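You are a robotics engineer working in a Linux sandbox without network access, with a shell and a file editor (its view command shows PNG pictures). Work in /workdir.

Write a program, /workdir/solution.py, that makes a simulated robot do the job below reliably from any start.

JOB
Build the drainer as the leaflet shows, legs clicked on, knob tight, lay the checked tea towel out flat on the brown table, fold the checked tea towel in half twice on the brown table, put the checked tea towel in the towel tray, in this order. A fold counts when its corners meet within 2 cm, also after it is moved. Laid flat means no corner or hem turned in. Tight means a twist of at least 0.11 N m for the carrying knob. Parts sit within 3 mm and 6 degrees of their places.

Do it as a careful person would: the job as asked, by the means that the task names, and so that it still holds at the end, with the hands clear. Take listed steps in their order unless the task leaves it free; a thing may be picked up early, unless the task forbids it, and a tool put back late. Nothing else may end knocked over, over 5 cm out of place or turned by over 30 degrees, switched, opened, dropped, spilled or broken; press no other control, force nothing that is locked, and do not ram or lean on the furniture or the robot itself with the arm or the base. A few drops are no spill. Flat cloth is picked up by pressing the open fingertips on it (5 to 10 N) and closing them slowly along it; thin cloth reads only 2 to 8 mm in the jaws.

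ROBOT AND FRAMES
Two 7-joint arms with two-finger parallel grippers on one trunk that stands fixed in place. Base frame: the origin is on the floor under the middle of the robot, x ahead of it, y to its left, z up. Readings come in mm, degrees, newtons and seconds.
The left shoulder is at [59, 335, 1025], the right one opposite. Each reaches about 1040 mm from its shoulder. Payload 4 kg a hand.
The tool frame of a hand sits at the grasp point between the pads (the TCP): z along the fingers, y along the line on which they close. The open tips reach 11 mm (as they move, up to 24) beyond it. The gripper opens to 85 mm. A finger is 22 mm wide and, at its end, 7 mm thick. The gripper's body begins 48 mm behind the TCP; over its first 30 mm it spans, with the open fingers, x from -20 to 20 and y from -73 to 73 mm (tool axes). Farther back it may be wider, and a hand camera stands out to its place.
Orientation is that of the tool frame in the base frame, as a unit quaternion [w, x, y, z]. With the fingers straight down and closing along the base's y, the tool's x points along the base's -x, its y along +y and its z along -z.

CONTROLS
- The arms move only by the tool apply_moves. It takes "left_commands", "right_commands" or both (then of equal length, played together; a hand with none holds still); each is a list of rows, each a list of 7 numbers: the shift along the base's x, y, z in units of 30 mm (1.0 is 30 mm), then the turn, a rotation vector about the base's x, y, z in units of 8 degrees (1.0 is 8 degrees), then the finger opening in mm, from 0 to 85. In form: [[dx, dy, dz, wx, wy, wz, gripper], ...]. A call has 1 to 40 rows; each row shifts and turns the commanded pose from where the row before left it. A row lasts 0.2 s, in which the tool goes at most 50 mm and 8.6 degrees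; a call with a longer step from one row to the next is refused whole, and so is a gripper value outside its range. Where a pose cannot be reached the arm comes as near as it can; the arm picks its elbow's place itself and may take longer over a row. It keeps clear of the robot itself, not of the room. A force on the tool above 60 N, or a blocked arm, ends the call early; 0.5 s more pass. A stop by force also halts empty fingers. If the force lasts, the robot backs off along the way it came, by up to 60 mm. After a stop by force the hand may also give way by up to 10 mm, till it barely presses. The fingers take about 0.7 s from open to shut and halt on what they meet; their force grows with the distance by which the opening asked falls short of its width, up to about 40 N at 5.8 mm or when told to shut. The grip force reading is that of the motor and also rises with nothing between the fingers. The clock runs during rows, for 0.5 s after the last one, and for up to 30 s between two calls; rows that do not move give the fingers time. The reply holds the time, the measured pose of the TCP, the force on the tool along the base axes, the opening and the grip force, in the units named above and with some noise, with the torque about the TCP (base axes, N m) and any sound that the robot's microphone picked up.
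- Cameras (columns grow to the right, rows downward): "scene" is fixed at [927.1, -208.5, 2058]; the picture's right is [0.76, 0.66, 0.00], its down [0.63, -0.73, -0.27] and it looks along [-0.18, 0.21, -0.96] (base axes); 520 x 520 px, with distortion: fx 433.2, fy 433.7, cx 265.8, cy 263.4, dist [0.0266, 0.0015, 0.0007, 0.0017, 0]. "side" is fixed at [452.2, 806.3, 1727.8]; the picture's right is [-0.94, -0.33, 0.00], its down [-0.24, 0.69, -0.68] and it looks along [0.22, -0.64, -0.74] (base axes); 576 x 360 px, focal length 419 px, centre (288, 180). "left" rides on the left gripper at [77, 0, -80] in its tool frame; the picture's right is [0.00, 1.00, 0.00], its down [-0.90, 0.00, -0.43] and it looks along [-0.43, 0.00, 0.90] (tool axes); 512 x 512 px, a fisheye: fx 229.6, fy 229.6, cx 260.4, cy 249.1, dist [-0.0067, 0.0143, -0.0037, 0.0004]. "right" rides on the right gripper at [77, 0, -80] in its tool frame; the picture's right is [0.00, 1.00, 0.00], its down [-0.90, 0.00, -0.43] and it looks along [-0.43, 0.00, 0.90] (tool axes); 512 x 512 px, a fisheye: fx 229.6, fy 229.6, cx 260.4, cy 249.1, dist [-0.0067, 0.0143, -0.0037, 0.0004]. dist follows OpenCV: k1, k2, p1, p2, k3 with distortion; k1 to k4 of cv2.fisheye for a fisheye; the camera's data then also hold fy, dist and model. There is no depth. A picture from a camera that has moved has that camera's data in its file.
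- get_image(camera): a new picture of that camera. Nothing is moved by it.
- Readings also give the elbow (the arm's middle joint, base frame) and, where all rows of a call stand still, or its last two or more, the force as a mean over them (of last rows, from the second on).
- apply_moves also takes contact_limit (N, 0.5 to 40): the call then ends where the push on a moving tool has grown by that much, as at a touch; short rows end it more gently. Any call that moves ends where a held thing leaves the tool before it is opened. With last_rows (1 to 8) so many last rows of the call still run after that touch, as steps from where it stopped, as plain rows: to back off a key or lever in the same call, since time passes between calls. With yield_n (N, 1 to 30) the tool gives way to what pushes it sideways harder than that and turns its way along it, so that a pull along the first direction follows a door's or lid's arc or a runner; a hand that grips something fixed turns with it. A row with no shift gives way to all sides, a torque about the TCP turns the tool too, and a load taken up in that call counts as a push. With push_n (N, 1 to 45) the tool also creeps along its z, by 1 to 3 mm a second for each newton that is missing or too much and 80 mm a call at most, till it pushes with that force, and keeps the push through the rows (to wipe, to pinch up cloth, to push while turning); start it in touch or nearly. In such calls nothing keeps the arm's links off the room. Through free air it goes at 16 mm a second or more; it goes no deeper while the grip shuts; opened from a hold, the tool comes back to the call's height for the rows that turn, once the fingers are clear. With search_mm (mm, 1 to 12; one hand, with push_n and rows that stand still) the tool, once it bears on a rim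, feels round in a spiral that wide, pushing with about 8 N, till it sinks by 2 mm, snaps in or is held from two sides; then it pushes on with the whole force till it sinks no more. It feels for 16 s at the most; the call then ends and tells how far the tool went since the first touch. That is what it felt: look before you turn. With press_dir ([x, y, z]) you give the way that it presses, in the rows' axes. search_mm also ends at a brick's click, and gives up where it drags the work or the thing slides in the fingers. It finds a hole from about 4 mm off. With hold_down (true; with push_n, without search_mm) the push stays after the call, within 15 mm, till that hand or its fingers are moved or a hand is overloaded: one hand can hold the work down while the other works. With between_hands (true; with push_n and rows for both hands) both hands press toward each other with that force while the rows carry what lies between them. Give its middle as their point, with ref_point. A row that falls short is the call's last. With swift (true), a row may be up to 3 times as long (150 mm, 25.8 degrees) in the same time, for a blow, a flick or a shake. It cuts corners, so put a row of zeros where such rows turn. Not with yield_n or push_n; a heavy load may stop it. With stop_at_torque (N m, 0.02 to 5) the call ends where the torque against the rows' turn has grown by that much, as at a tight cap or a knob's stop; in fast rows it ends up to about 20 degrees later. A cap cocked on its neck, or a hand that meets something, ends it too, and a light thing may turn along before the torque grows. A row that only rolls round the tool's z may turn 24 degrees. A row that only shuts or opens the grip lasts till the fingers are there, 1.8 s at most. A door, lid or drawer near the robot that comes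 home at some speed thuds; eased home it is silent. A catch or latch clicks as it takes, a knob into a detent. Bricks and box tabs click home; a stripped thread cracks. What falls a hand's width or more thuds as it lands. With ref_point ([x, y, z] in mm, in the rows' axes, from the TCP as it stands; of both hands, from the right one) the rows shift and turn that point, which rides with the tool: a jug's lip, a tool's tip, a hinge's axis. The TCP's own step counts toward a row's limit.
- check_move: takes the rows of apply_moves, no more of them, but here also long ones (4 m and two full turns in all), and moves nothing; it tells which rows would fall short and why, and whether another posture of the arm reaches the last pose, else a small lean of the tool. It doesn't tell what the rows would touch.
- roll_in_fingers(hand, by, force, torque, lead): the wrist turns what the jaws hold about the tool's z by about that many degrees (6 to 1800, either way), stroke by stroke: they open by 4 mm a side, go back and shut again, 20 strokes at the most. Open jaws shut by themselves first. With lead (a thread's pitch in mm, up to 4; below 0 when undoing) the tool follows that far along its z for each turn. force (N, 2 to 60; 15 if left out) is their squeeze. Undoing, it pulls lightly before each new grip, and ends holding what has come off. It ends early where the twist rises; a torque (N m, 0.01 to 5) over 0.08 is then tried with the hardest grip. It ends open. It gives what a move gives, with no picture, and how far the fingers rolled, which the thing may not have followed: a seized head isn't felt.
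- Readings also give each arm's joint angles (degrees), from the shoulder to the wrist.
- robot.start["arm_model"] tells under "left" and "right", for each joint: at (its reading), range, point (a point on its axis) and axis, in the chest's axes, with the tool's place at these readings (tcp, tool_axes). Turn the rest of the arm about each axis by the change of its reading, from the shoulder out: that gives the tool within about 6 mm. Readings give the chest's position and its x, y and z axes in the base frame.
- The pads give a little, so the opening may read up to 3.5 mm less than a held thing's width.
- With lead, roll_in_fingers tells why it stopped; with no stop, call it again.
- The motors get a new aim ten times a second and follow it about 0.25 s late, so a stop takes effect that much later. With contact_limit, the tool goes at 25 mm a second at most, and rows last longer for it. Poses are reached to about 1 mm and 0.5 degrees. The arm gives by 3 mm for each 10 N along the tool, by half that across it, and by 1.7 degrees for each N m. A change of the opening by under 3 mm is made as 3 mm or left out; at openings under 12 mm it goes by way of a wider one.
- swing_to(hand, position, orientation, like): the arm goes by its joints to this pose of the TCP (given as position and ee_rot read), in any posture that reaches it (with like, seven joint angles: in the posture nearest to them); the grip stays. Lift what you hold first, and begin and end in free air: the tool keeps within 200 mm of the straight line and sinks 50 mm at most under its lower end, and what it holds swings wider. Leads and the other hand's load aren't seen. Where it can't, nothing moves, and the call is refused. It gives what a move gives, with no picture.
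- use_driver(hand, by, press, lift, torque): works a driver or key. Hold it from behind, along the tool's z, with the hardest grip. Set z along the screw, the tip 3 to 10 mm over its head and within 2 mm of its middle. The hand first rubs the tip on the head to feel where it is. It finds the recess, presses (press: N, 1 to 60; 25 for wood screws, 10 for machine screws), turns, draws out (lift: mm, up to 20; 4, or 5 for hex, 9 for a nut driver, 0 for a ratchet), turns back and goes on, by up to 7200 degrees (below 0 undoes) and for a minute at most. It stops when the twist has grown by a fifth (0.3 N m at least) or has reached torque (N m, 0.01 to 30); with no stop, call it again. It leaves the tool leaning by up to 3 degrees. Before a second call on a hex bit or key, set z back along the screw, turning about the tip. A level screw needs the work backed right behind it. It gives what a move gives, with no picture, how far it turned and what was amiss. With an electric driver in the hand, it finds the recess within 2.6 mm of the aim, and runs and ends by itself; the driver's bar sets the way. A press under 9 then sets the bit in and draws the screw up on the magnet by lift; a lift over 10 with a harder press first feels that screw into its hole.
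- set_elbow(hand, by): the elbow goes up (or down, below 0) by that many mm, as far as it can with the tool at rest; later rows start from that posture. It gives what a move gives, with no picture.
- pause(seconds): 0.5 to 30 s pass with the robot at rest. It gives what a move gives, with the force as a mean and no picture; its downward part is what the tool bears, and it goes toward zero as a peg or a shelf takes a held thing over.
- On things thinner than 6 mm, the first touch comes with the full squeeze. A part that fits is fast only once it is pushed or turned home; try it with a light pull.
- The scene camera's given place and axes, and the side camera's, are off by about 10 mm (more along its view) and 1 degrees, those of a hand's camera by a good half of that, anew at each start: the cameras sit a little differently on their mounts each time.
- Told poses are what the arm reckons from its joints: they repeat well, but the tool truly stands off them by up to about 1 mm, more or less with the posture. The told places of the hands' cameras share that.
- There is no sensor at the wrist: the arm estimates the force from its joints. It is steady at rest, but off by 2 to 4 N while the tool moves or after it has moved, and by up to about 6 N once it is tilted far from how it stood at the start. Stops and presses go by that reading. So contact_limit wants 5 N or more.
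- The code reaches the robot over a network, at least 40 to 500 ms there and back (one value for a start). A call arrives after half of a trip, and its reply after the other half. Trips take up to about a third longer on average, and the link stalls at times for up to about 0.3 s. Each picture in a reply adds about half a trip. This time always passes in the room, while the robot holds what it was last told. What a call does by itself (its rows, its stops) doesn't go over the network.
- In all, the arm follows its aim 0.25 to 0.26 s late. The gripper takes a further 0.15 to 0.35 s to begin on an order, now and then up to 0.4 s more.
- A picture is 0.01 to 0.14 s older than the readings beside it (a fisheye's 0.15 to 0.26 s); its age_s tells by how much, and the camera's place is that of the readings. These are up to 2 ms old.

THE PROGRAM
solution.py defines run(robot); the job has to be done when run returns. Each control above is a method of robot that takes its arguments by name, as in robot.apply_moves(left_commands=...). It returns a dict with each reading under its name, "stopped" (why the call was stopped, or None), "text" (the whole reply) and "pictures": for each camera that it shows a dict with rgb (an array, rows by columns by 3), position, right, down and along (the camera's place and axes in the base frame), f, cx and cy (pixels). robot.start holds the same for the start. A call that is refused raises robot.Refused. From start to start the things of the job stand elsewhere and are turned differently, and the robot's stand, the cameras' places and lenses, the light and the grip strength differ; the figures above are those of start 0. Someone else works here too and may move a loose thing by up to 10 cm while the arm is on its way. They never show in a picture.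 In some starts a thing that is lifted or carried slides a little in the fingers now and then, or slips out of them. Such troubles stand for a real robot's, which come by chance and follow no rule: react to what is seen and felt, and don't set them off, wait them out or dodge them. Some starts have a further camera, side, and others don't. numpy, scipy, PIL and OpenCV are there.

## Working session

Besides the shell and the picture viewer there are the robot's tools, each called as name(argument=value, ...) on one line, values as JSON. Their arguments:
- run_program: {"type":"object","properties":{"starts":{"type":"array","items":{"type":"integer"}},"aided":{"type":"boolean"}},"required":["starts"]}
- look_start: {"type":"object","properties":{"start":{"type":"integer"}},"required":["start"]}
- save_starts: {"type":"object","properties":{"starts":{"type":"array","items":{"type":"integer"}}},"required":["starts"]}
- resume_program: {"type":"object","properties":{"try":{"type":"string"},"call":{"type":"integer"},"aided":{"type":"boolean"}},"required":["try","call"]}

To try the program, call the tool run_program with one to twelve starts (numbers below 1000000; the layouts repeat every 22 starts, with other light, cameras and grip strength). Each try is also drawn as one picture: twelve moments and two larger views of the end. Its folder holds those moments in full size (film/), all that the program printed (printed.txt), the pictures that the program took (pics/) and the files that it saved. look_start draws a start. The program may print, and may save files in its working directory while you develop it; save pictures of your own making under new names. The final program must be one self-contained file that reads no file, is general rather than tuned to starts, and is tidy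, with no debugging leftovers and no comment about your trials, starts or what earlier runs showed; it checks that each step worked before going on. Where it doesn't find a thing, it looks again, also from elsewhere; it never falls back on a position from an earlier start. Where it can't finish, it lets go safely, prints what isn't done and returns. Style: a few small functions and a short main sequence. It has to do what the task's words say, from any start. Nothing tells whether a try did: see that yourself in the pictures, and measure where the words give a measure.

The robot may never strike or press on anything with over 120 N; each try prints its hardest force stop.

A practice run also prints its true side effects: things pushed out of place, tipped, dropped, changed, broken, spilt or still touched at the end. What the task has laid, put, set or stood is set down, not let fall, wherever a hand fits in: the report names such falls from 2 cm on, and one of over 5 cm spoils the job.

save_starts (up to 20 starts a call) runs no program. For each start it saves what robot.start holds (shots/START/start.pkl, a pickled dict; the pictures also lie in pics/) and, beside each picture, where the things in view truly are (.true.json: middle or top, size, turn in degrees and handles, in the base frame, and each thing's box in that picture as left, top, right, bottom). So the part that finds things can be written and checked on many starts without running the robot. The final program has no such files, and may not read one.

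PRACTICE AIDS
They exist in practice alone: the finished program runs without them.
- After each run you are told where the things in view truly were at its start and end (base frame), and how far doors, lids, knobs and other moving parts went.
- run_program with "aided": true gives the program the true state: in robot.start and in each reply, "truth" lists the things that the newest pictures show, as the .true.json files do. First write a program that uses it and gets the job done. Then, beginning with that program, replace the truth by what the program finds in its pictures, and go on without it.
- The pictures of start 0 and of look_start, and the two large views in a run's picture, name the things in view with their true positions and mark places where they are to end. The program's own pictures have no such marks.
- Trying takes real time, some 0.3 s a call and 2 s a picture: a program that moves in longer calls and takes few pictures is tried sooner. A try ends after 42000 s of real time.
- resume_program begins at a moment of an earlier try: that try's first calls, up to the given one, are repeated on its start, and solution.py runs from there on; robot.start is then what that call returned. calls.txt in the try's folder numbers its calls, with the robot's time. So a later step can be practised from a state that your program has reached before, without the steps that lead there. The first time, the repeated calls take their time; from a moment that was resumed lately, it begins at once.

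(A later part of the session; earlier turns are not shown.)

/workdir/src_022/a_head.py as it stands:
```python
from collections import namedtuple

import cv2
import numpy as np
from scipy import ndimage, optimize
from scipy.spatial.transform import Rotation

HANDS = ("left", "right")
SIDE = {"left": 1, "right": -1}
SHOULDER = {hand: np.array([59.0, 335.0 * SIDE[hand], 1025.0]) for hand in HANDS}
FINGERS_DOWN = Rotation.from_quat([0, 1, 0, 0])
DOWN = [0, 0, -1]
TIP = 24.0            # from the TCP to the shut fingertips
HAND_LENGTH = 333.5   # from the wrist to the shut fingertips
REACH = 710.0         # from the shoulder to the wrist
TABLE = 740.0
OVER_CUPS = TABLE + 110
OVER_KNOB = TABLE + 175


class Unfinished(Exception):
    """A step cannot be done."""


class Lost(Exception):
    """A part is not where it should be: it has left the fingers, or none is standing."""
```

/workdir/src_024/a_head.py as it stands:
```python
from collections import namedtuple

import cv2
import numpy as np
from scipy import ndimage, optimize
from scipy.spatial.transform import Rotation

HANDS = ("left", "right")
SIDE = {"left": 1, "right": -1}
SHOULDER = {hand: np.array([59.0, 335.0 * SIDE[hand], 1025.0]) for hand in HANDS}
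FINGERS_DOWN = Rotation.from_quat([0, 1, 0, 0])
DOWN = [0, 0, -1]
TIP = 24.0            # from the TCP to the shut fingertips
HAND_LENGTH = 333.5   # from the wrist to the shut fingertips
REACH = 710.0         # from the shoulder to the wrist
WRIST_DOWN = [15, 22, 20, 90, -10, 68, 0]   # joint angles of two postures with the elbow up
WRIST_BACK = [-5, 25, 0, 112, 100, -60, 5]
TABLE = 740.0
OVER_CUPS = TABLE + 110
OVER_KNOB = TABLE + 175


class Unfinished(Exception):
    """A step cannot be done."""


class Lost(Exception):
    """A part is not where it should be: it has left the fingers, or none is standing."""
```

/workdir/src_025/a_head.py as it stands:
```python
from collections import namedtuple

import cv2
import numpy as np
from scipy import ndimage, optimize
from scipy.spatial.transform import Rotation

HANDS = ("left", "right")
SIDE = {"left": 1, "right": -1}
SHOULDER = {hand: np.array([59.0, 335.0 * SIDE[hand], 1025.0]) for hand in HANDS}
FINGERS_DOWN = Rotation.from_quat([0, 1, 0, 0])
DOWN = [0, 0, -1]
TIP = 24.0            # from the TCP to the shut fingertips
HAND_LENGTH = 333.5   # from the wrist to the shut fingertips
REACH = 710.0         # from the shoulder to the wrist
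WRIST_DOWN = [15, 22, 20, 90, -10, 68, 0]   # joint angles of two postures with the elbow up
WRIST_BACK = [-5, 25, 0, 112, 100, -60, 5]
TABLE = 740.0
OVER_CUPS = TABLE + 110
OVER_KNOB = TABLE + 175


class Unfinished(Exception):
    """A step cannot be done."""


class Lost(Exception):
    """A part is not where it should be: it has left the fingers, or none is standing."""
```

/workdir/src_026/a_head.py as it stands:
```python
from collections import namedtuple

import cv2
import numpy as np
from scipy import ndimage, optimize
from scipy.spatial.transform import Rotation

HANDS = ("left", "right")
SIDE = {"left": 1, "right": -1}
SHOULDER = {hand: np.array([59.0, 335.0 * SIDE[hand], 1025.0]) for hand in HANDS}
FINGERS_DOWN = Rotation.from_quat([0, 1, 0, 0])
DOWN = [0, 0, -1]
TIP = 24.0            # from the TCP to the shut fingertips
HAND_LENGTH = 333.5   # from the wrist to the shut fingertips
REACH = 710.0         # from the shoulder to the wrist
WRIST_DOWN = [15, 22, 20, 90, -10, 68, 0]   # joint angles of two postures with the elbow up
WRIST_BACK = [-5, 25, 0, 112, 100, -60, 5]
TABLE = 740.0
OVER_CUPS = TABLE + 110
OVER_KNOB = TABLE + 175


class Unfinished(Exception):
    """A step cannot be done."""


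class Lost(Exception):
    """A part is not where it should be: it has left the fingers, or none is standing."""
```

```bash
cd /workdir && ls src dev && wc -l src/*.py && cat mk.sh && cat src/a_head.py
```

```text
dev:
base0.py
cam.py
clear.py
cloth0.py
ctrace.py
dbg.py
dtrace.py
exp1.py
exp10.py
exp11.py
exp12.py
exp2.py
exp3.py
exp4.py
exp5.py
exp6.py
exp7.py
exp8.py
exp9.py
fake.py
kin.py
mont.py
trace.py

src:
a_head.py
b_motion.py
c_camera.py
d_sight.py
e_parts.py
f_cloth.py
z_main.py
   29 src/a_head.py
  165 src/b_motion.py
   53 src/c_camera.py
  243 src/d_sight.py
  542 src/e_parts.py
  484 src/f_cloth.py
   29 src/z_main.py
 1545 total
cd /workdir; cat src/[a-z]_*.py "$@" > solution.py; python3 -m py_compile solution.py && wc -l solution.py
from collections import namedtuple
from itertools import product

import cv2
import numpy as np
from scipy import ndimage, optimize
from scipy.spatial.transform import Rotation

HANDS = ("left", "right")
SIDE = {"left": 1, "right": -1}
SHOULDER = {hand: np.array([59.0, 335.0 * SIDE[hand], 1025.0]) for hand in HANDS}
FINGERS_DOWN = Rotation.from_quat([0, 1, 0, 0])
DOWN = [0, 0, -1]
TIP = 24.0            # from the TCP to the shut fingertips
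HAND_LENGTH = 333.5   # from the wrist to the shut fingertips
REACH = 710.0         # from the shoulder to the wrist
WRIST_DOWN = [15, 22, 20, 90, -10, 68, 0]   # joint angles of two postures with the elbow up
WRIST_BACK = [-5, 25, 0, 112, 100, -60, 5]
TABLE = 740.0
OVER_CUPS = TABLE + 110
OVER_KNOB = TABLE + 175


class Unfinished(Exception):
    """A step cannot be done."""


class Lost(Exception):
    """A part is not where it should be: it has left the fingers, or none is standing."""
```

```bash
cd /workdir && cat src/b_motion.py src/c_camera.py src/d_sight.py
```

```text
# ---------------------------------------------------------------- motion
# A pose holds the place of the shut fingertips, the hand's yaw, and its lean:
# a level vector that points where the fingers point, as long as the angle.

def unit(degrees):
    return np.array([np.cos(np.radians(degrees)), np.sin(np.radians(degrees))])


def bearing(v):
    return np.degrees(np.arctan2(v[1], v[0]))


def wrap(degrees, period=360.0):
    return (degrees + period / 2) % period - period / 2


def leaning(lean):
    return Rotation.from_rotvec([lean[1], -lean[0], 0], degrees=True)


def turn_of(pose):
    return leaning(pose[4:6]) * Rotation.from_euler("z", pose[3], degrees=True) * FINGERS_DOWN


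def posed(tip, turn, rough_yaw):
    """The pose with this turn; its yaw is the one within half a turn of `rough_yaw`."""
    along = turn.apply([0, 0, 1])
    lean = unit(bearing(along)) * np.degrees(np.arccos(np.clip(-along[2], -1, 1)))
    yaw = bearing((leaning(lean).inv() * turn).apply([-1, 0, 0]))
    return np.array([*tip, rough_yaw + wrap(yaw - rough_yaw), *lean])


def tip_loss(width):
    """How much shorter the fingers are at this opening."""
    return np.interp(width, [16, 34, 52, 85], [0, 1, 3.7, 13])


def shifted(pose, x=0.0, y=0.0, z=0.0):
    return pose + np.array([x, y, z, 0, 0, 0])


def raised(pose, z):
    return shifted(pose, z=max(0.0, z - pose[2]))


def wrist_of(pose):
    return pose[:3] - turn_of(pose).apply([0, 0, HAND_LENGTH])


def reach_needed(hand, pose):
    return np.linalg.norm(wrist_of(pose) - SHOULDER[hand])


def in_reach(hand, pose, towards=None):
    """The pose, leaning on `towards` (or away from the shoulder) as far as it takes to reach it."""
    way = np.r_[0, 0, 0, 0, unit(bearing(pose[:2] - SHOULDER[hand][:2]) if towards is None else towards)]
    while reach_needed(hand, pose) > REACH and np.linalg.norm(pose[4:]) < 80:
        pose = pose + way
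    return pose


def pose_of(hand, xy, z, heading=0.0, lean=(0.0, 0.0), towards=None):
    """A pose in reach with the hand's camera on the side of `heading`."""
    return in_reach(hand, np.array([xy[0], xy[1], z, heading + 180 * SIDE[hand], *lean], float), towards)


class Arms:
    """Plays paths of poses on the two arms and keeps the newest readings."""

    def __init__(self, robot):
        self.robot = robot
        self.carried = None   # the width of the part in the left hand
        self.opening = {h: float(np.clip(robot.start[h + "_width"], 0, 85)) for h in HANDS}
        self.aim = {h: np.zeros(6) for h in HANDS}
        self.mount = {h: np.zeros(6) for h in HANDS}
        self.take_afresh(robot.start)

    def pose(self, hand):
        w, x, y, z = self.reply[hand + "_ee_rot"]
        turn = Rotation.from_quat([x, y, z, w])
        return posed(self.reply[hand + "_position"] + turn.apply([0, 0, TIP]), turn, self.aim[hand][3])

    def width(self, hand):
        return self.reply[hand + "_width"]

    def heard(self, sound):
        return any(line.startswith("heard") and sound in line for line in self.reply["text"].splitlines())

    def take(self, reply, exact=False):
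        """Note a reply. After a plain move the aim is only nudged towards the noisy reading."""
        self.reply = reply
        for hand in HANDS:
            error = self.pose(hand) - self.aim[hand]
            self.aim[hand] += error * (0.3 if exact and np.abs(error).max() < 2.5 else 1.0)

    def take_afresh(self, reply):
        """Note a reply after any turn of the hands, both pointing down; the joints tell which way round they are wound."""
        for hand in HANDS:
            forearm = np.array(reply[hand + "_position"][:2]) - reply[hand + "_elbow"][:2]
            self.aim[hand][3] = bearing(forearm) + SIDE[hand] * (180 - reply[hand + "_joint angles"][6])
        self.take(reply)

    def row(self, hand, pose, opening):
        before, after = turn_of(self.aim[hand]), turn_of(pose)
        shift = pose[:3] - self.aim[hand][:3] - after.apply([0, 0, TIP]) + before.apply([0, 0, TIP])
        turn = (after * before.inv()).as_rotvec(degrees=True)
        self.aim[hand], self.opening[hand] = np.array(pose, float), opening
        shift, turn = shift / max(1, np.linalg.norm(shift) / 49), turn / max(1, np.linalg.norm(turn) / 8.5)
        return [*map(float, shift / 30), *map(float, turn / 8), float(opening)]

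    def play(self, tracks, **options):
        """Play one pose and opening per row for each hand; False if that was cut short."""
        for first in range(0, len(next(iter(tracks.values()))), 40):
            yaws = {hand: self.aim[hand][3] for hand in tracks}
            commands = {hand + "_commands": [self.row(hand, *step) for step in track[first:first + 40]]
                        for hand, track in tracks.items()}
            reply = self.robot.apply_moves(**commands, **options)
            for hand in tracks if reply["stopped"] else ():
                self.aim[hand][3] = (self.aim[hand][3] + yaws[hand]) / 2
            self.take(reply, exact=not reply["stopped"] and "push_n" not in options)
            if self.carried and abs(self.width("left") - self.carried) > 4:
                self.carried = None
                raise Lost
            if reply["stopped"] or "out of reach" in reply["text"]:
                return False
        return True

    def move(self, paths, opening=None, step=45.0, turn=8.0, **options):
        """Move each hand in `paths` through its poses, the hands keeping pace with each other."""
        paths = {h: [self.aim[h], *np.atleast_2d(p)] for h, p in paths.items()}
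        tracks = {h: [] for h in paths}
        for k in range(1, len(next(iter(paths.values())))):
            spans = [p[k] - p[k - 1] for p in paths.values()]
            rows = max(max(np.linalg.norm(s[:3]) / step, np.linalg.norm(s[3:]) / turn) for s in spans)
            shares = np.linspace(0, 1, max(1, int(np.ceil(rows))) + 1)[1:]
            for (hand, path), span in zip(paths.items(), spans):
                width = self.opening[hand] if opening is None else opening
                tracks[hand] += [(path[k - 1] + s * span, width) for s in shares]
        return self.play(tracks, **options)

    def swing(self, hand, pose, posture):
        """Go to a pose in free air: by the joints, to the posture nearest to the given one, or else straight."""
        turn = turn_of(pose)
        try:
            reply = self.robot.swing_to(hand=hand, position=(pose[:3] - turn.apply([0, 0, TIP])).tolist(),
                                        orientation=np.roll(turn.as_quat(), 1).tolist(), like=posture)
        except self.robot.Refused:
            self.move({hand: pose})
        else:
            self.aim[hand] = pose.copy()
            self.take(reply)

    def lift_elbow(self, hand):
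        self.take(self.robot.set_elbow(hand=hand, by=300), exact=True)

    def fingers(self, hands, openings, **options):
        """Stand still while the fingers go through these openings, one per row."""
        return self.play({h: [(self.aim[h].copy(), w) for w in openings] for h in hands}, **options)

    def picture(self, hand):
        self.robot.pause(seconds=0.5)
        pic = remounted(self.robot.get_image(camera=hand)["pictures"][hand], self.mount[hand])
        return dict(pic, **tints(pic))


# ---------------------------------------------------------------- cameras

def project(pic, points):
    """Pixels (column, row) of points in the base frame, in a hand's fisheye picture."""
    local = (np.asarray(points, float) - pic["position"]) @ np.array([pic["right"], pic["down"], pic["along"]]).T
    radius = np.linalg.norm(local[..., :2], axis=-1, keepdims=True) + 1e-9
    angle = np.arctan2(radius, local[..., 2:])
    scale = angle * np.polyval([*pic["dist"][::-1], 1], angle ** 2) / radius
    return local[..., :2] * scale * [pic["f"], pic["fy"]] + [pic["cx"], pic["cy"]]


def remounted(pic, mount):
    """The picture with its camera shifted and turned in its own axes."""
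    axes = np.array([pic["right"], pic["down"], pic["along"]])
    right, down, along = Rotation.from_rotvec(mount[3:], degrees=True).as_matrix().T @ axes
    return dict(pic, position=pic["position"] + mount[:3] @ axes, right=right, down=down, along=along)


def read(image, pixels):
    return ndimage.map_coordinates(image, [pixels[..., 1], pixels[..., 0]], order=1, cval=np.nan)


def sample(pic, image, points):
    return read(image, project(pic, points))


def grid(low, high, z, grain):
    x, y = np.meshgrid(np.arange(low[0], high[0], grain), np.arange(low[1], high[1], grain), indexing="ij")
    return np.stack([x, y, np.full(x.shape, float(z))], -1)


def disc(radius):
    return cv2.getStructuringElement(cv2.MORPH_ELLIPSE, (2 * int(radius) + 1,) * 2)


def tints(pic):
    """Images that are about 1 on things of a colour and 0 on the table's wood; nan where the gripper may be."""
    rgb = cv2.GaussianBlur(pic["rgb"].astype(np.float32), (0, 0), 0.5) + 4
    warm, yellow = np.moveaxis(np.log(rgb[..., :2] / rgb[..., 1:]), -1, 0)
    wood = (abs(warm - 0.35) < 0.17) & (abs(yellow - 0.27) < 0.15) & (rgb[..., 0] > 60)
    r, g, b = np.moveaxis(rgb / np.median(rgb[wood], axis=0), -1, 0)
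    green = np.clip(np.log(g / r) * 2 - 0.9, 0, 1) * (b < 1.35 * g)
    no_cup = 1 - cv2.dilate(cv2.morphologyEx(green, cv2.MORPH_CLOSE, disc(4)), disc(1))
    images = {"green": green, "light": (b - 1) / 1.5, "blue": np.minimum(1, np.log(b / g) / 0.7), "wood": 1 + np.log(r / b) / 0.6,
              "yellow": np.clip(np.log(g / b) / 0.35, 0, 1) * np.clip(2 * g - 1, 0, 1),
              "pale": np.clip(np.log(b / r) / 0.35, 0, 1) * np.clip(2 * b - 2, 0, 1) * (1 - green),
              "dark": np.clip(np.minimum(0.6 - 0.92 * r + 0.32 * b + 0.9 * np.log(b / r), 2.2 - b), 0, 1) * no_cup,
              "red": np.log(r / g) - np.maximum(0, np.log(g / b)), "white": (g - 1) / 1.3 * (r > 1.1)}
    rows, columns = np.indices(r.shape) - np.reshape([pic["cy"], pic["cx"]], (2, 1, 1))
    hidden = (np.hypot(rows, columns) > 1.08 * pic["f"]) | (rows > 0.16 * pic["f"])
    return {name: np.where(hidden, np.nan, image) for name, image in images.items()}


# ---------------------------------------------------------------- outlines
# A thing's place is laid out like a hand's pose. An outline takes the eye's
# position in the thing's frame and gives short directed pieces of its edge.

def stance(place):
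    return (leaning(place[4:6]) * Rotation.from_euler("z", place[3], degrees=True)).as_matrix()


def placed(place, points):
    return place[:3] + np.asarray(points, float) @ stance(place).T


def pieces(line):
    return np.stack([line[:-1], line[1:]], 1)


def rectangle(size):
    """The top edges of a slab, but for those whose side face is in view."""
    def outline(eye):
        found = []
        for k in range(4):
            out, half, length = unit(90 * k), size[k % 2] / 2, size[1 - k % 2] / 2 - 6
            if eye[:2] @ out < half - 3:
                line = out * half + np.outer(np.linspace(-length, length, 21), unit(90 * k + 90))
                found.append(pieces(np.c_[line, np.zeros(21)]))
        return np.concatenate(found)
    return outline


def round_thing(bottom, top, bottom_radius, top_radius):
    def outline(eye):
        away = bearing(-eye)
        overhang = (top_radius - bottom_radius) * (eye[2] - top) / (top - bottom)
        graze = np.degrees(np.arccos(-min(1, (top_radius + overhang) / (np.linalg.norm(eye[:2]) + 1e-9))))
        far = np.c_[top_radius * unit(away + np.linspace(-graze, graze, 15)).T, np.full(15, top)]
        near = np.c_[bottom_radius * unit(away + np.linspace(graze, 360 - graze, 6)).T, np.full(6, bottom)]
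        sides = [np.linspace(far[-1], near[0], 7), near, np.linspace(near[-1], far[0], 7)]
        return np.concatenate([pieces(line) for line in [far, *sides[:3 * int(graze < 140)]]])
    return outline


def across(pic, edge):
    """The middle and the outward direction, in the picture, of each piece of an edge."""
    ends = project(pic, edge)
    along = ends[..., 1, :] - ends[..., 0, :]
    return ends.mean(-2), along[..., ::-1] * [-1, 1] / (np.linalg.norm(along, axis=-1, keepdims=True) + 1e-9)


def find_edge(pic, image, edge, reach):
    """Where `image` falls most steeply within `reach` pixels of each piece; no direction where it doesn't."""
    middle, outward = across(pic, edge)
    steps = np.arange(-reach - 3, reach + 3.1, 0.25)
    profile = read(image, middle[:, None] + steps[:, None] * outward[:, None])
    fall = -ndimage.gaussian_filter1d(np.nan_to_num(profile), 3.2, axis=1, order=1)[:, 12:-12]
    seen = np.isfinite(profile).all(1) & (fall.max(1) > 0.012)
    return middle + steps[12 + fall.argmax(1), None] * outward, outward * seen[:, None]


def sighting(pic, thing, place, reach):
    """The pieces of a thing's outline, where the picture has them and which way they face."""
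    edge = thing.outline((pic["position"] - place[:3]) @ stance(place))
    return edge, *find_edge(pic, pic[thing.tint], placed(place, edge), reach)


def misses(pic, place, edge, target, outward, bloom):
    return ((project(pic, placed(place, edge)).mean(1) - target) * outward).sum(1) + bloom * outward.any(1)


def fit(pic, thing, place, free, reaches):
    """Adjust the `free` numbers of a place to a picture; also gives the share of the outline that agrees."""
    place, change = np.array(place, float), np.eye(6)[free]
    for reach in reaches:
        seen = sighting(pic, thing, place, reach)
        result = optimize.least_squares(
            lambda x: np.r_[misses(pic, place + x[1:] @ change, *seen, x[0]), 1.5 * x[0], 0.03 * x[1:]],
            np.zeros(len(free) + 1), loss="cauchy", f_scale=max(0.7, reach / 4))
        place += result.x[1:] @ change
    agreed = seen[2].any(1) & (np.abs(result.fun[:len(seen[0])]) < 1.2)
    return place, agreed.sum() / max(1, len(agreed))


def fit_mount(pics, thing, place):
    """How a camera sits on its hand, from several pictures of one thing; also its place and the share that agrees."""
    x, change = np.zeros(10), np.eye(6)[[0, 1, 3]]
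    for reach in (20, 14, 9, 5, 3, 2):
        seen = [sighting(remounted(pic, x[:6]), thing, place + x[6:9] @ change, reach) for pic in pics]

        def all_misses(x):
            found = [misses(remounted(p, x[:6]), place + x[6:9] @ change, *s, x[9]) for p, s in zip(pics, seen)]
            return np.concatenate([*found, x[:6] * [0.04, 0.04, 0.04, 0.4, 0.4, 0.4], x[9:]])

        result = optimize.least_squares(all_misses, x, loss="soft_l1", f_scale=reach / 6)
        x = result.x
    agreed = np.concatenate([s[2].any(1) for s in seen]) & (np.abs(result.fun[:-7]) < 1.2)
    return x[:6], place + x[6:9] @ change, agreed.mean()


# ---------------------------------------------------------------- things

Part = namedtuple("Part", "name tint outline radius height width grip contrast profile")
Slab = namedtuple("Slab", "name tint outline size top mask solid")
LEG = Part("leg", "dark", round_thing(0, 56, 8, 8), 8, 66, 16, 36, 0.3, ((55, 56), (8, 4)))
KNOB = Part("knob", "dark", round_thing(50, 66, 14, 14), 14, 66, 28, 47, 0.42, ((10, 11, 49, 50), (10.5, 6.5, 6.5, 14)))
RING = Part("ring", "yellow", round_thing(0, 9, 17, 17), 17, 9, 34, 1, 0.45, None)
CUP = Part("cup", "green", round_thing(0, 98, 23.3, 26), 26, 98, 52, 78, 0.45, ((0, 98), (26, 26)))
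BOSS = Part("plate", "light", None, 11, 31, 22, None, None, None)
BASE = Slab("base", "light", rectangle((164, 164)), (164, 164), TABLE + 16, "pale", 0.6)
PLATE = Slab("plate", "light", rectangle((160, 160)), (160, 160), TABLE + 6, "pale", -0.6)
SEATED_PLATE = PLATE._replace(top=TABLE + 78, solid=0)
TRAY = Slab("tray", "blue", rectangle((310, 240)), (310, 240), TABLE + 30, "blue", 0)
PEGS = [(68, 68, 16), (68, -68, 16), (-68, 68, 16), (-68, -68, 16)]   # in the drainer's plan, and above the table
HOLES = [(34, 34, 8), (34, -34, 8), (-34, 34, 8), (-34, -34, 8)]


def contrast(pic, part, spot):
    middle, outward = across(pic, spot + part.outline(pic["position"] - spot))
    gap = 1.6 + part.radius / 16
    steps = np.clip(read(pic[part.tint], middle + np.array([-gap, gap])[:, None, None] * outward), 0, 1)
    return np.nansum(steps[0] - steps[1]) / max(np.isfinite(steps).all(0).sum(), 0.8 * len(middle))


def circle(radius, z):
    return np.c_[radius * unit(np.arange(0, 360, 60)).T, np.full(6, z)]


def paint(image, pic, part, spot, value):
    """Paint over a part that stands on a spot."""
    body = spot + np.r_[circle(1.2 * part.radius, part.height), circle(part.radius, 0)]
    cv2.fillConvexPoly(image, cv2.convexHull(np.int32(np.round(project(pic, body)))), value)


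def standing(pic, z):
    """The parts that a picture shows standing at height z, each with its place."""
    found, claimed = [], np.zeros(pic["dark"].shape, np.uint8)
    for part in (CUP, KNOB, LEG, RING):
        spots = grid((505, -300), (885, 575), z, 1.5 + part.radius / 8).reshape(-1, 3)
        spots = spots[np.linalg.norm(spots[:, :2] - pic["position"][:2], axis=1) < 270]
        rim = circle(0.8 * part.radius, 0.9 * part.height)
        near = ndimage.maximum_filter(np.nan_to_num(pic[part.tint]), 4)
        spots = spots[np.sum(sample(pic, near, spots[:, None] + rim) > 0.45, axis=1) > 4]
        for score, *spot in sorted(((contrast(pic, part, spot), *spot) for spot in spots), reverse=True):
            if score > part.contrast and not sample(pic, claimed, spot + rim.mean(0)[None])[0]:
                found.append((part, fit(pic, part, [*spot, 0, 0, 0], [0, 1], (3, 2))[0]))
                paint(claimed, pic, part, spot, 1)
    return found


def scan(pic, tint, around, reach, grain, yaws, kernel):
    """The score and the place of the best match, level with and near a point, of a kernel made from offsets along and across."""
    offsets = grid((-60, -60), (61, 61), 0, 1)[..., :2] * grain
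    points = grid(around[:2] - reach - 60 * grain, around[:2] + reach + 60 * grain, around[2], grain)
    near = (np.linalg.norm(points - around, axis=-1) < reach) & (points[..., 0] < 880)
    image = np.float32(np.nan_to_num(np.clip(sample(pic, pic[tint], points), 0, 1) - 0.5))
    matches = []
    for yaw in yaws:
        weights = np.float32(kernel(offsets @ unit(yaw), offsets @ unit(yaw + 90)))
        scores = cv2.filter2D(image, -1, weights) * near
        matches.append((scores.max(), *points.reshape(-1, 3)[scores.argmax()], yaw, 0, 0))
    score, *place = max(matches)
    return score, np.array(place)


def averaging(mask):
    return mask / mask.sum()


def lying(pic, slab):
    """The rough place of a rectangular thing in a picture, or None."""
    def kernel(x, y):
        beyond = np.maximum(abs(x) - slab.size[0] / 2, abs(y) - slab.size[1] / 2)
        holes, band = np.hypot(abs(x) - 34, abs(y) - 34) < 20, beyond / max(slab.size) * 164
        return averaging(abs(band + 9) < 5) - averaging(abs(band - 9) < 5) + slab.solid * averaging(holes)

    yaws = np.arange(-45, 45, 2) if slab.size[0] == slab.size[1] else np.arange(-90, 90, 3)
    score, place = scan(pic, slab.mask, np.r_[pic["position"][:2], slab.top], 260, max(slab.size) / 70, yaws, kernel)
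    return place if score - abs(slab.solid) / 2 > 0.58 else None


def on_side(part, middle, ground, top):
    """The place of a part that lies with its top towards the bearing `top`."""
    return np.r_[middle[:2] - part.height / 2 * unit(top), ground + part.radius, top, -90 * unit(top)]


def axis_of(part, place):
    return placed(place, np.linspace((0, 0, 0), (0, 0, part.height), 9))


def side_match(pic, part, z, around, reach, yaws, band, ends):
    """How well, and where, a part's side view matches within a band along its edge, its ends counting `ends` times."""
    def kernel(x, y):
        beyond = np.maximum(abs(x) - part.height / 2, abs(y) - np.interp(x + part.height / 2, *part.profile))
        weight = np.where(abs(x) > part.height / 2 - 15, ends, 1)
        return averaging(weight * (abs(beyond + band + 0.5) < band)) - averaging(weight * (abs(beyond - band - 1) < band))

    return scan(pic, part.tint, np.r_[around[:2], z + part.radius], reach, (part.height / 2 + 4 * band) / 45, yaws, kernel)


def mouth_ahead(pic, place):
    """Whether a lying cup's mouth is where its place says: the plain band beyond the slots is wider there."""
    crest = np.c_[CUP.radius * unit(np.linspace(140, 220, 54)).T, np.zeros(54)]
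    points = placed(place, crest + np.outer(np.arange(-10, 108.1, 0.5), [0, 0, 1])[:, None])
    shade = np.log(sample(pic, pic["rgb"][..., 1] + 4.0, points))
    slots = np.abs(shade - ndimage.uniform_filter1d(shade, 12, axis=1)).mean(1)
    plain = (slots < 0.4 * np.median(np.nan_to_num(slots))) & (sample(pic, pic["green"], points).mean(1) > 0.5)
    return plain[-70:].sum() > plain[:70].sum()


def fallen(pic, part, z, reach):
    """The place of a part that lies on its side at height z, or None; its ends tell which part it is and which way round."""
    score, rough = side_match(pic, part, z, pic["position"], reach, np.arange(0, 360, 5), 3, 1)
    if score < 0.38:
        return None
    yaws = rough[3] + np.r_[-10:11:2, 170:191:2]
    matches = [(*side_match(pic, kind, z, rough, 14, yaws, 1.5, 3), kind) for kind in (LEG, KNOB, CUP) if kind.tint == part.tint]
    _, place, kind = max(matches, key=lambda match: match[0])
    if kind is CUP:
        place[3] += 180 * (not mouth_ahead(pic, on_side(CUP, place, z, place[3])))
    return on_side(part, place, z, place[3]) if kind is part else None


def plate_match(pic, places, gap):
    """For each of many places, the share of the plate's edge and holes across which the picture darkens."""
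    edge = [(80 * unit(side) + along * unit(side + 90), unit(side)) for side in range(0, 360, 90) for along in range(-70, 71, 20)]
    edge += [(hole[:2] + 27 * unit(side), -unit(side)) for hole in HOLES for side in range(0, 360, 40)]
    points, outward = np.moveaxis(edge, 1, 0)
    leans = Rotation.from_rotvec(np.c_[places[:, 5], -places[:, 4], 0 * places[:, 0]], degrees=True)
    axes = (leans * Rotation.from_euler("z", places[:, 3:4], degrees=True)).as_matrix()[..., :2].transpose(0, 2, 1)
    image = np.log(np.maximum(1.5 * pic["light"] + 1, 1.3))
    inner, outer = (sample(pic, image, places[:, None, :3] + (points + way * outward) @ axes) for way in (-gap, gap))
    return np.nan_to_num(np.clip((inner - outer) / 0.4, -0.5, 1) * (inner > 0.7)).mean(1)


def tilted_plate(pics, low, high):
    """The plate's place within these bounds, at any tilt, by breeding the best of many guesses; None if it does not show."""
    rng = np.random.default_rng()
    places = rng.uniform(low, high, (50000, 6))
    for gap in np.geomspace(7, 1.5, 14):
        scores = np.mean([plate_match(pic, places, gap) for pic in pics], axis=0)
        best = places[np.argsort(-scores)[:int(12 * gap ** 2)]]
        places = rng.choice(best, 5000) + rng.normal(size=(5000, 6)) * gap ** 1.5 * [0.25, 0.25, 0.35, 0.2, 0.35, 0.35]
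    return np.median(best, axis=0) if scores.max() > 0.42 else None
```

```bash
cd /workdir && cat -n src/e_parts.py | sed -n 1,290p
```

```text
     1	
     2	
     3	# ---------------------------------------------------------------- looking
     4	
     5	def look(arms, hand, xy, z=OVER_KNOB, heading=None):
     6	    """A picture from straight above a spot, taken with the fingertips at height z."""
     7	    heading = bearing(xy - SHOULDER[hand][:2]) if heading is None else heading
     8	    pose = pose_of(hand, xy - 77 * unit(heading), z, heading)
     9	    if not arms.move({hand: pose}):
    10	        arms.move({hand: raised(arms.aim[hand], OVER_KNOB + 60)})
    11	        arms.swing(hand, in_reach(hand, raised(pose, OVER_KNOB + 60)), WRIST_DOWN)
    12	        arms.move({hand: pose})
    13	    return arms.picture(hand)
    14	
    15	
    16	def locate(arms, hand, slab, last=None, z=OVER_KNOB, heading=-30.0):
    17	    """The place of a slab, seen from above it, rough until the camera is calibrated; the search begins where it was `last`."""
    18	    views = [(np.array([x, y * SIDE[hand]], float), z + 70)
    19	             for x, y in ((640, 330), (780, 330), (640, 130), (780, 130), (680, 480), (560, 300), (680, -60))]
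    20	    if last is not None:
    21	        views = [(last[:2], z), (last[:2], z + 90), *views]
    22	    for xy, height in views:
    23	        pic = look(arms, hand, xy, height, heading)
    24	        place = lying(pic, slab)
    25	        if place is not None and np.linalg.norm(place[:2] - pic["position"][:2]) > 40:
    26	            pic = look(arms, hand, place[:2], z, heading)
    27	            place = lying(pic, slab)
    28	        if place is not None and np.linalg.norm(place[:2] - pic["position"][:2]) < 70:
    29	            if not arms.mount[hand].any():
    30	                return place
    31	            place, share = fit(pic, slab, place, [0, 1, 3], (12, 8, 4, 2))
    32	            if share > 0.4:
    33	                return place if last is None else np.r_[place[:3], last[3] + wrap(place[3] - last[3], 90), 0, 0]
    34	    raise Unfinished(f"the {slab.name} is not to be found")
    35	
    36	
    37	def calibrate(arms, hand, slab):
    38	    """Find a slab, and from four sides of it how the hand's camera is mounted."""
    39	    for _ in range(3):
    40	        place = locate(arms, hand, slab, heading=-135.0 * SIDE[hand])
    41	        pics = [look(arms, hand, place[:2] + ahead * unit(heading * SIDE[hand]), TABLE + z, heading * SIDE[hand])
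    42	                for heading, ahead, z in ((-135, -55, 130), (-45, 55, 240), (135, -55, 240), (45, -55, 130))]
    43	        mount, place, share = fit_mount(pics, slab, place)
    44	        if share > 0.5:
    45	            arms.mount[hand] += mount
    46	            return place
    47	    raise Unfinished(f"the {hand} camera's views of the {slab.name} disagree")
    48	
    49	
    50	def beside(drainer, place, margin):
    51	    return np.abs((place[..., :3] - drainer[:3]) @ stance(drainer))[..., :2].max(-1) > 82 + margin
    52	
    53	
    54	class Drainer:
    55	    """The drainer as far as it is built. A seat is a point of its plan with a height above the table."""
    56	
    57	    def __init__(self, place):
    58	        self.slab, self.place, self.floor, self.mounted = BASE, place, TABLE + 8, []
    59	
    60	    def spot(self, seat):
    61	        return np.r_[placed(self.place, seat)[:2], TABLE + seat[2]]
    62	
    63	    def find(self, arms, z=OVER_KNOB + 20):
    64	        self.place = locate(arms, "left", self.slab, self.place, z, self.place[3] - 30)
    65	
    66	    def ground(self, point):
    67	        return TABLE if beside(self.place, point, 0) else self.floor
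    68	
    69	    def body(self):
    70	        """The rim, the pegs and the floor as upright cylinders."""
    71	        rim = [(78 * unit(side) + along * unit(side + 90), 4, self.slab.top) for side in range(0, 360, 90) for along in range(-78, 78, 8)]
    72	        floor = [((x, y), 30, self.floor) for x in (-50, 0, 50) for y in (-50, 0, 50)]
    73	        pegs = [(peg[:2], 7, TABLE + 28) for peg in PEGS]
    74	        return [(*self.spot((*xy, 0))[:2], radius, top) for xy, radius, top in rim + floor + pegs]
    75	
    76	    def look_past(self, arms, xy, z=OVER_KNOB + 20):
    77	        """A picture from above a spot, with the mounted parts painted out."""
    78	        pic = look(arms, "left", np.array(xy[:2], float), z)
    79	        for part, seat in self.mounted:
    80	            paint(pic[part.tint], pic, part, self.spot(seat), np.nan)
    81	        return pic
    82	
    83	
    84	def loose_parts(pic, drainer):
    85	    return [(kind, place) for kind, place in standing(pic, TABLE) if beside(drainer.place, place, 2 + kind.radius / 2)]
    86	
    87	
    88	def obstacles_round(part, place, seen, drainer):
    89	    """The drainer and the parts seen, but for the one at `place`, as rows of x, y, radius and top."""
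    90	    others = [(kind, p) for kind, p in seen if np.linalg.norm((axis_of(part, place) - p[:3])[:, :2], axis=1).min() > part.radius + 6]
    91	    others += [(kind, drainer.spot(seat)) for kind, seat in drainer.mounted]
    92	    return np.array([(*p[:2], kind.radius, p[2] + kind.height) for kind, p in others] + drainer.body())
    93	
    94	
    95	def find_part(arms, part, drainer):
    96	    """The place of a part that stands on the table, and the obstacles round it."""
    97	    seen = []
    98	    for view in ((620, 170), (620, -40), (730, 70), (550, 70), (620, -200), (780, 260), (640, 480), (780, 450)):
    99	        found = loose_parts(drainer.look_past(arms, view), drainer)
   100	        seen += found
   101	        for rough in sorted((p for kind, p in found if kind is part), key=lambda p: -p[1]):
   102	            close = loose_parts(drainer.look_past(arms, rough, OVER_KNOB), drainer)
   103	            seen += close
   104	            for place in (p for kind, p in close if kind is part and np.linalg.norm(p - rough) < 15):
   105	                return place, obstacles_round(part, place, seen, drainer)
   106	    raise Lost
   107	
   108	
   109	def strays(pic, part, drainer, reach):
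   110	    """The places, near the camera, where a part seems to lie on its side or to stand on the drainer."""
   111	    for z in (drainer.floor, TABLE) if part.profile else ():
   112	        place = fallen(pic, part, z, reach)
   113	        if place is not None and drainer.ground(axis_of(part, place).mean(0)) == z:
   114	            yield place
   115	    for kind, place in standing(pic, drainer.floor):
   116	        if kind is part and drainer.ground(place) > TABLE and np.linalg.norm(place[:2] - pic["position"][:2]) < reach:
   117	            yield place
   118	
   119	
   120	def find_stray(arms, part, drainer):
   121	    """The place of a stray part and the obstacles round it, or None."""
   122	    views = [(x, y) for k, y in enumerate(range(460, -200, -150)) for x in (570, 720)[::(-1) ** k]]
   123	    for view in [drainer.place, *views]:
   124	        for rough in strays(drainer.look_past(arms, view, OVER_KNOB + 50), part, drainer, 120):
   125	            pic = drainer.look_past(arms, axis_of(part, rough).mean(0), OVER_KNOB + (rough[2] - TABLE) / 2)
   126	            for place in strays(pic, part, drainer, 40):
   127	                seen = loose_parts(pic, drainer) + loose_parts(drainer.look_past(arms, (620, 110)), drainer)
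   128	                return place, obstacles_round(part, place, seen, drainer)
   129	    return None
   130	
   131	
   132	# ---------------------------------------------------------------- choosing grasps
   133	
   134	def opening_for(part):
   135	    return part.width + 16
   136	
   137	
   138	def carrying(pose, place, goal):
   139	    """The pose that brings a thing, held at `place` in `pose`, to `goal`."""
   140	    turn = Rotation.from_matrix(stance(goal) @ stance(place).T)
   141	    return posed(goal[:3] + turn.apply(pose[:3] - place[:3]), turn * turn_of(pose), 170)
   142	
   143	
   144	def room(points, obstacles):
   145	    """The least distance of points from upright cylinders."""
   146	    apart = np.linalg.norm(points[:, None, :2] - obstacles[:, :2], axis=2) - obstacles[:, 2]
   147	    return np.maximum(apart, points[:, None, 2] - obstacles[:, 3]).min(initial=100)
   148	
   149	
   150	def hand_points(pose, opening):
   151	    sections = [(0, 11, 8), (20, 11, 11), (38, 12, 14), (50, 18, 30), (62, 18, 46), (75, 20, 60), (100, 20, 60)]
   152	    points = [(x, share * min(73, opening / 2 + out), -back) for back, thick, out in sections
   153	              for x in (-thick, 0, thick) for share in (-1, -0.7, 0.7, 1)]
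   154	    points += [(x, y, -back) for x, back in ((-42, 104), (45, 102), (70, 92), (97, 100)) for y in (-20, 0, 20)]
   155	    return pose[:3] + turn_of(pose).apply(np.concatenate([points, *(circle(48, -back) for back in range(135, 350, 35))]))
   156	
   157	
   158	def comfortable(pose):
   159	    """Whether the left arm reaches a pose clear of the partition, with its wrist neither straight nor wound up."""
   160	    outward, reach = bearing(pose[:2] - SHOULDER["left"][:2]), reach_needed("left", pose)
   161	    ahead, aside = pose[4:] @ unit(outward), pose[4:] @ unit(outward + 90)
   162	    bent = -20 < ahead < max(reach / 7 - 50, abs(aside))
   163	    return 340 < reach < REACH and bent and -150 <= pose[3] - 180 - outward <= 145 and wrist_of(pose)[1] < max(380, pose[1] + 10)
   164	
   165	
   166	def best_grasp(grasps, obstacles, ground):
   167	    """Of the grasps (the part as it is held, a pose and a liking), the best liked that keeps clear of the obstacles."""
   168	    def merit(grasp):
   169	        part, pose, liking = grasp
   170	        clear = room(hand_points(pose, opening_for(part)), obstacles[obstacles[:, 3] > ground])
   171	        return min(12, clear) + 2 * min(0, clear - 3) + liking
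   172	
   173	    grasps = [grasp for grasp in grasps if comfortable(grasp[1])]
   174	    if not grasps:
   175	        raise Unfinished("a part is out of reach")
   176	    return max(grasps, key=merit)[:2]
   177	
   178	
   179	def standing_grasps(part, place, yaw=170):
   180	    """The grasps of a standing part; upright ones with this yaw are liked best."""
   181	    outward = bearing(place[:2] - SHOULDER["left"][:2])
   182	    for heading in outward + np.arange(-145, 141, 10):
   183	        for lean in (0, 8, -8, 15, -15, 22, 30, 40):
   184	            slope = np.tan(np.radians(lean))
   185	            ahead = slope * min(part.height - part.grip, 20) / 2 * unit(heading)
   186	            pose = np.r_[place[:2] + ahead, place[2] + max(part.grip, 1 + 11 * abs(slope)), heading + 180, lean * unit(heading)]
   187	            if reach_needed("left", shifted(pose, z=110)) < REACH:
   188	                yield part, pose, -4 * (lean != 0) - 0.1 * abs(lean) - 0.01 * abs(pose[3] - yaw)
   189	
   190	
   191	def camera_height(pose):
   192	    return pose[2] + turn_of(pose).apply([97, 0, -100])[2]
   193	
   194	
   195	def can_stand(pose, place):
   196	    """Whether the hand can lean far enough to stand up a part that it takes in this pose."""
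   197	    upright = carrying(pose, place, np.zeros(6))
   198	    return np.hypot(*upright[4:]) < 80 and camera_height(upright) > 28
   199	
   200	
   201	def slanted(part, place, lean, yaw, side=0):
   202	    """The grasp of a lying part that turns into this lean and yaw when the part stands."""
   203	    pose = carrying(np.r_[0, 0, part.grip + 8, yaw + side, lean * unit(side)], np.zeros(6), place)
   204	    along = turn_of(pose).apply([0, 0, 1])
   205	    spare = part.radius - 1.5 - 11 * abs(unit(lean)[0]) - (part.radius + 15) * abs(unit(side)[1])
   206	    return shifted(pose, *along * min(12, spare / -along[2]))
   207	
   208	
   209	def lying_grasps(part, place):
   210	    """The grasps of a part on its side: across it, best slanting towards its foot, or by its two ends."""
   211	    for lean, yaw, side in product((45, 52, 60, 75, 90, 105, 120), (0, 180), (0, 10, -10, 22, -22)):
   212	        pose = slanted(part, place, lean, yaw, side)
   213	        if camera_height(pose) > place[2] + 15:
   214	            yield part, pose, 7 * can_stand(pose, place) - abs(lean - 58) / 15 - abs(side) / 2 - np.random.rand()
   215	    for turn, lean, aside in product((90, -90), (0, 12, -12, 25, -25), (0, 6, -6)) if part.height < 70 else ():
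   216	        heading, rising = wrap(place[3] + turn), unit(lean)[1]
   217	        tip = axis_of(part, place).mean(0) + np.r_[(aside + part.radius * rising) * unit(heading), 11 * abs(rising) - part.radius - 5]
   218	        yield part._replace(width=part.height), np.r_[tip, heading + 180, lean * unit(heading)], -3 - abs(aside) / 4 - np.random.rand()
   219	
   220	
   221	def free_spot(part, pose, place, obstacles):
   222	    """The pose that puts a part, taken at `place` in `pose`, on the table: upright, or else lying ready for a slanted grasp."""
   223	    if can_stand(pose, place):
   224	        goals = [(np.r_[0, 0, TABLE, yaw, 0, 0], []) for yaw in range(0, 360, 20)]
   225	    else:
   226	        sides = [on_side(part, np.zeros(2), TABLE, top) for top in range(0, 360, 20)]
   227	        goals = [(goal, [slanted(part, goal, *hold)]) for goal in sides for hold in ((45, 0), (60, 180))]
   228	    spots = [spot for spot in grid((560, -40), (710, 250), 0, 14).reshape(-1, 3)
   229	             if np.linalg.norm(spot[:2] - SHOULDER["left"][:2]) < 650]
   230	    options = []
   231	    for goal, later in goals:
   232	        poses = [carrying(pose, place, goal), *later]
   233	        hand, axis = np.concatenate([hand_points(p, opening_for(part)) for p in poses]), axis_of(part, goal)
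   234	        for spot in spots:
   235	            clear = min(30, room(hand + spot, obstacles), room(axis + spot, obstacles) - part.radius)
   236	            merit = clear - max(0, 630 - spot[0]) / 8 - abs(poses[0][3] - pose[3]) / 40
   237	            options.append((merit, [shifted(p, *spot) for p in poses]))
   238	    return next(poses[0] for _, poses in sorted(options, key=lambda option: -option[0]) if all(map(comfortable, poses)))
   239	
   240	
   241	# ---------------------------------------------------------------- handling parts
   242	
   243	def hover(arms, pose, z, opening=None):
   244	    return arms.move({"left": in_reach("left", raised(pose, z))}, opening)
   245	
   246	
   247	def rise(arms, z):
   248	    pose = shifted(arms.aim["left"], z=15)
   249	    arms.move({"left": [pose, in_reach("left", raised(pose, z))]})
   250	
   251	
   252	def lower(arms, goal, early):
   253	    """Go over a pose and down to it, feeling for a touch from `early` mm above; gives the height that is left."""
   254	    over = [in_reach("left", raised(goal, z)) for z in (arms.aim["left"][2], min(arms.aim["left"][2], goal[2] + 100))]
   255	    arms.move({"left": [*over, shifted(goal, z=early)]})
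   256	    arms.move({"left": shifted(goal, z=-10)}, step=4, contact_limit=7)
   257	    return arms.aim["left"][2] - goal[2]
   258	
   259	
   260	def release(arms, opening, z=OVER_KNOB):
   261	    arms.carried = None
   262	    arms.fingers(["left"], [opening])
   263	    rise(arms, z)
   264	
   265	
   266	def grasp(arms, part, give=3.5):
   267	    """Shut the fingers and lift the part above the others; if they do not meet its width, open them and rise."""
   268	    arms.fingers(["left"], [0])
   269	    if abs(arms.width("left") - part.width + 0.5) > give:
   270	        release(arms, opening_for(part))
   271	        return False
   272	    arms.carried = arms.width("left")
   273	    rise(arms, arms.aim["left"][2] + 110)
   274	    return True
   275	
   276	
   277	def set_aside(arms, part, pose, place, obstacles):
   278	    for _ in range(3):
   279	        goal = free_spot(part, pose, place, obstacles)
   280	        z = arms.aim["left"][2]
   281	        hover(arms, np.r_[goal[:3], (goal[3] + arms.aim["left"][3]) / 2, 0, 0], z)
   282	        if lower(arms, goal, 30) < 18:
   283	            return release(arms, opening_for(part))
   284	        rise(arms, z)
   285	        obstacles = np.r_[obstacles, [[*goal[:2], 30, OVER_CUPS]]]
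   286	    raise Unfinished(f"there is no room to set a {part.name} down")
   287	
   288	
   289	def pick_up(arms, part, drainer, yaw):
   290	    """End with a part in the upright left hand; gives the grasp, the part's former place and the obstacles round it."""
```

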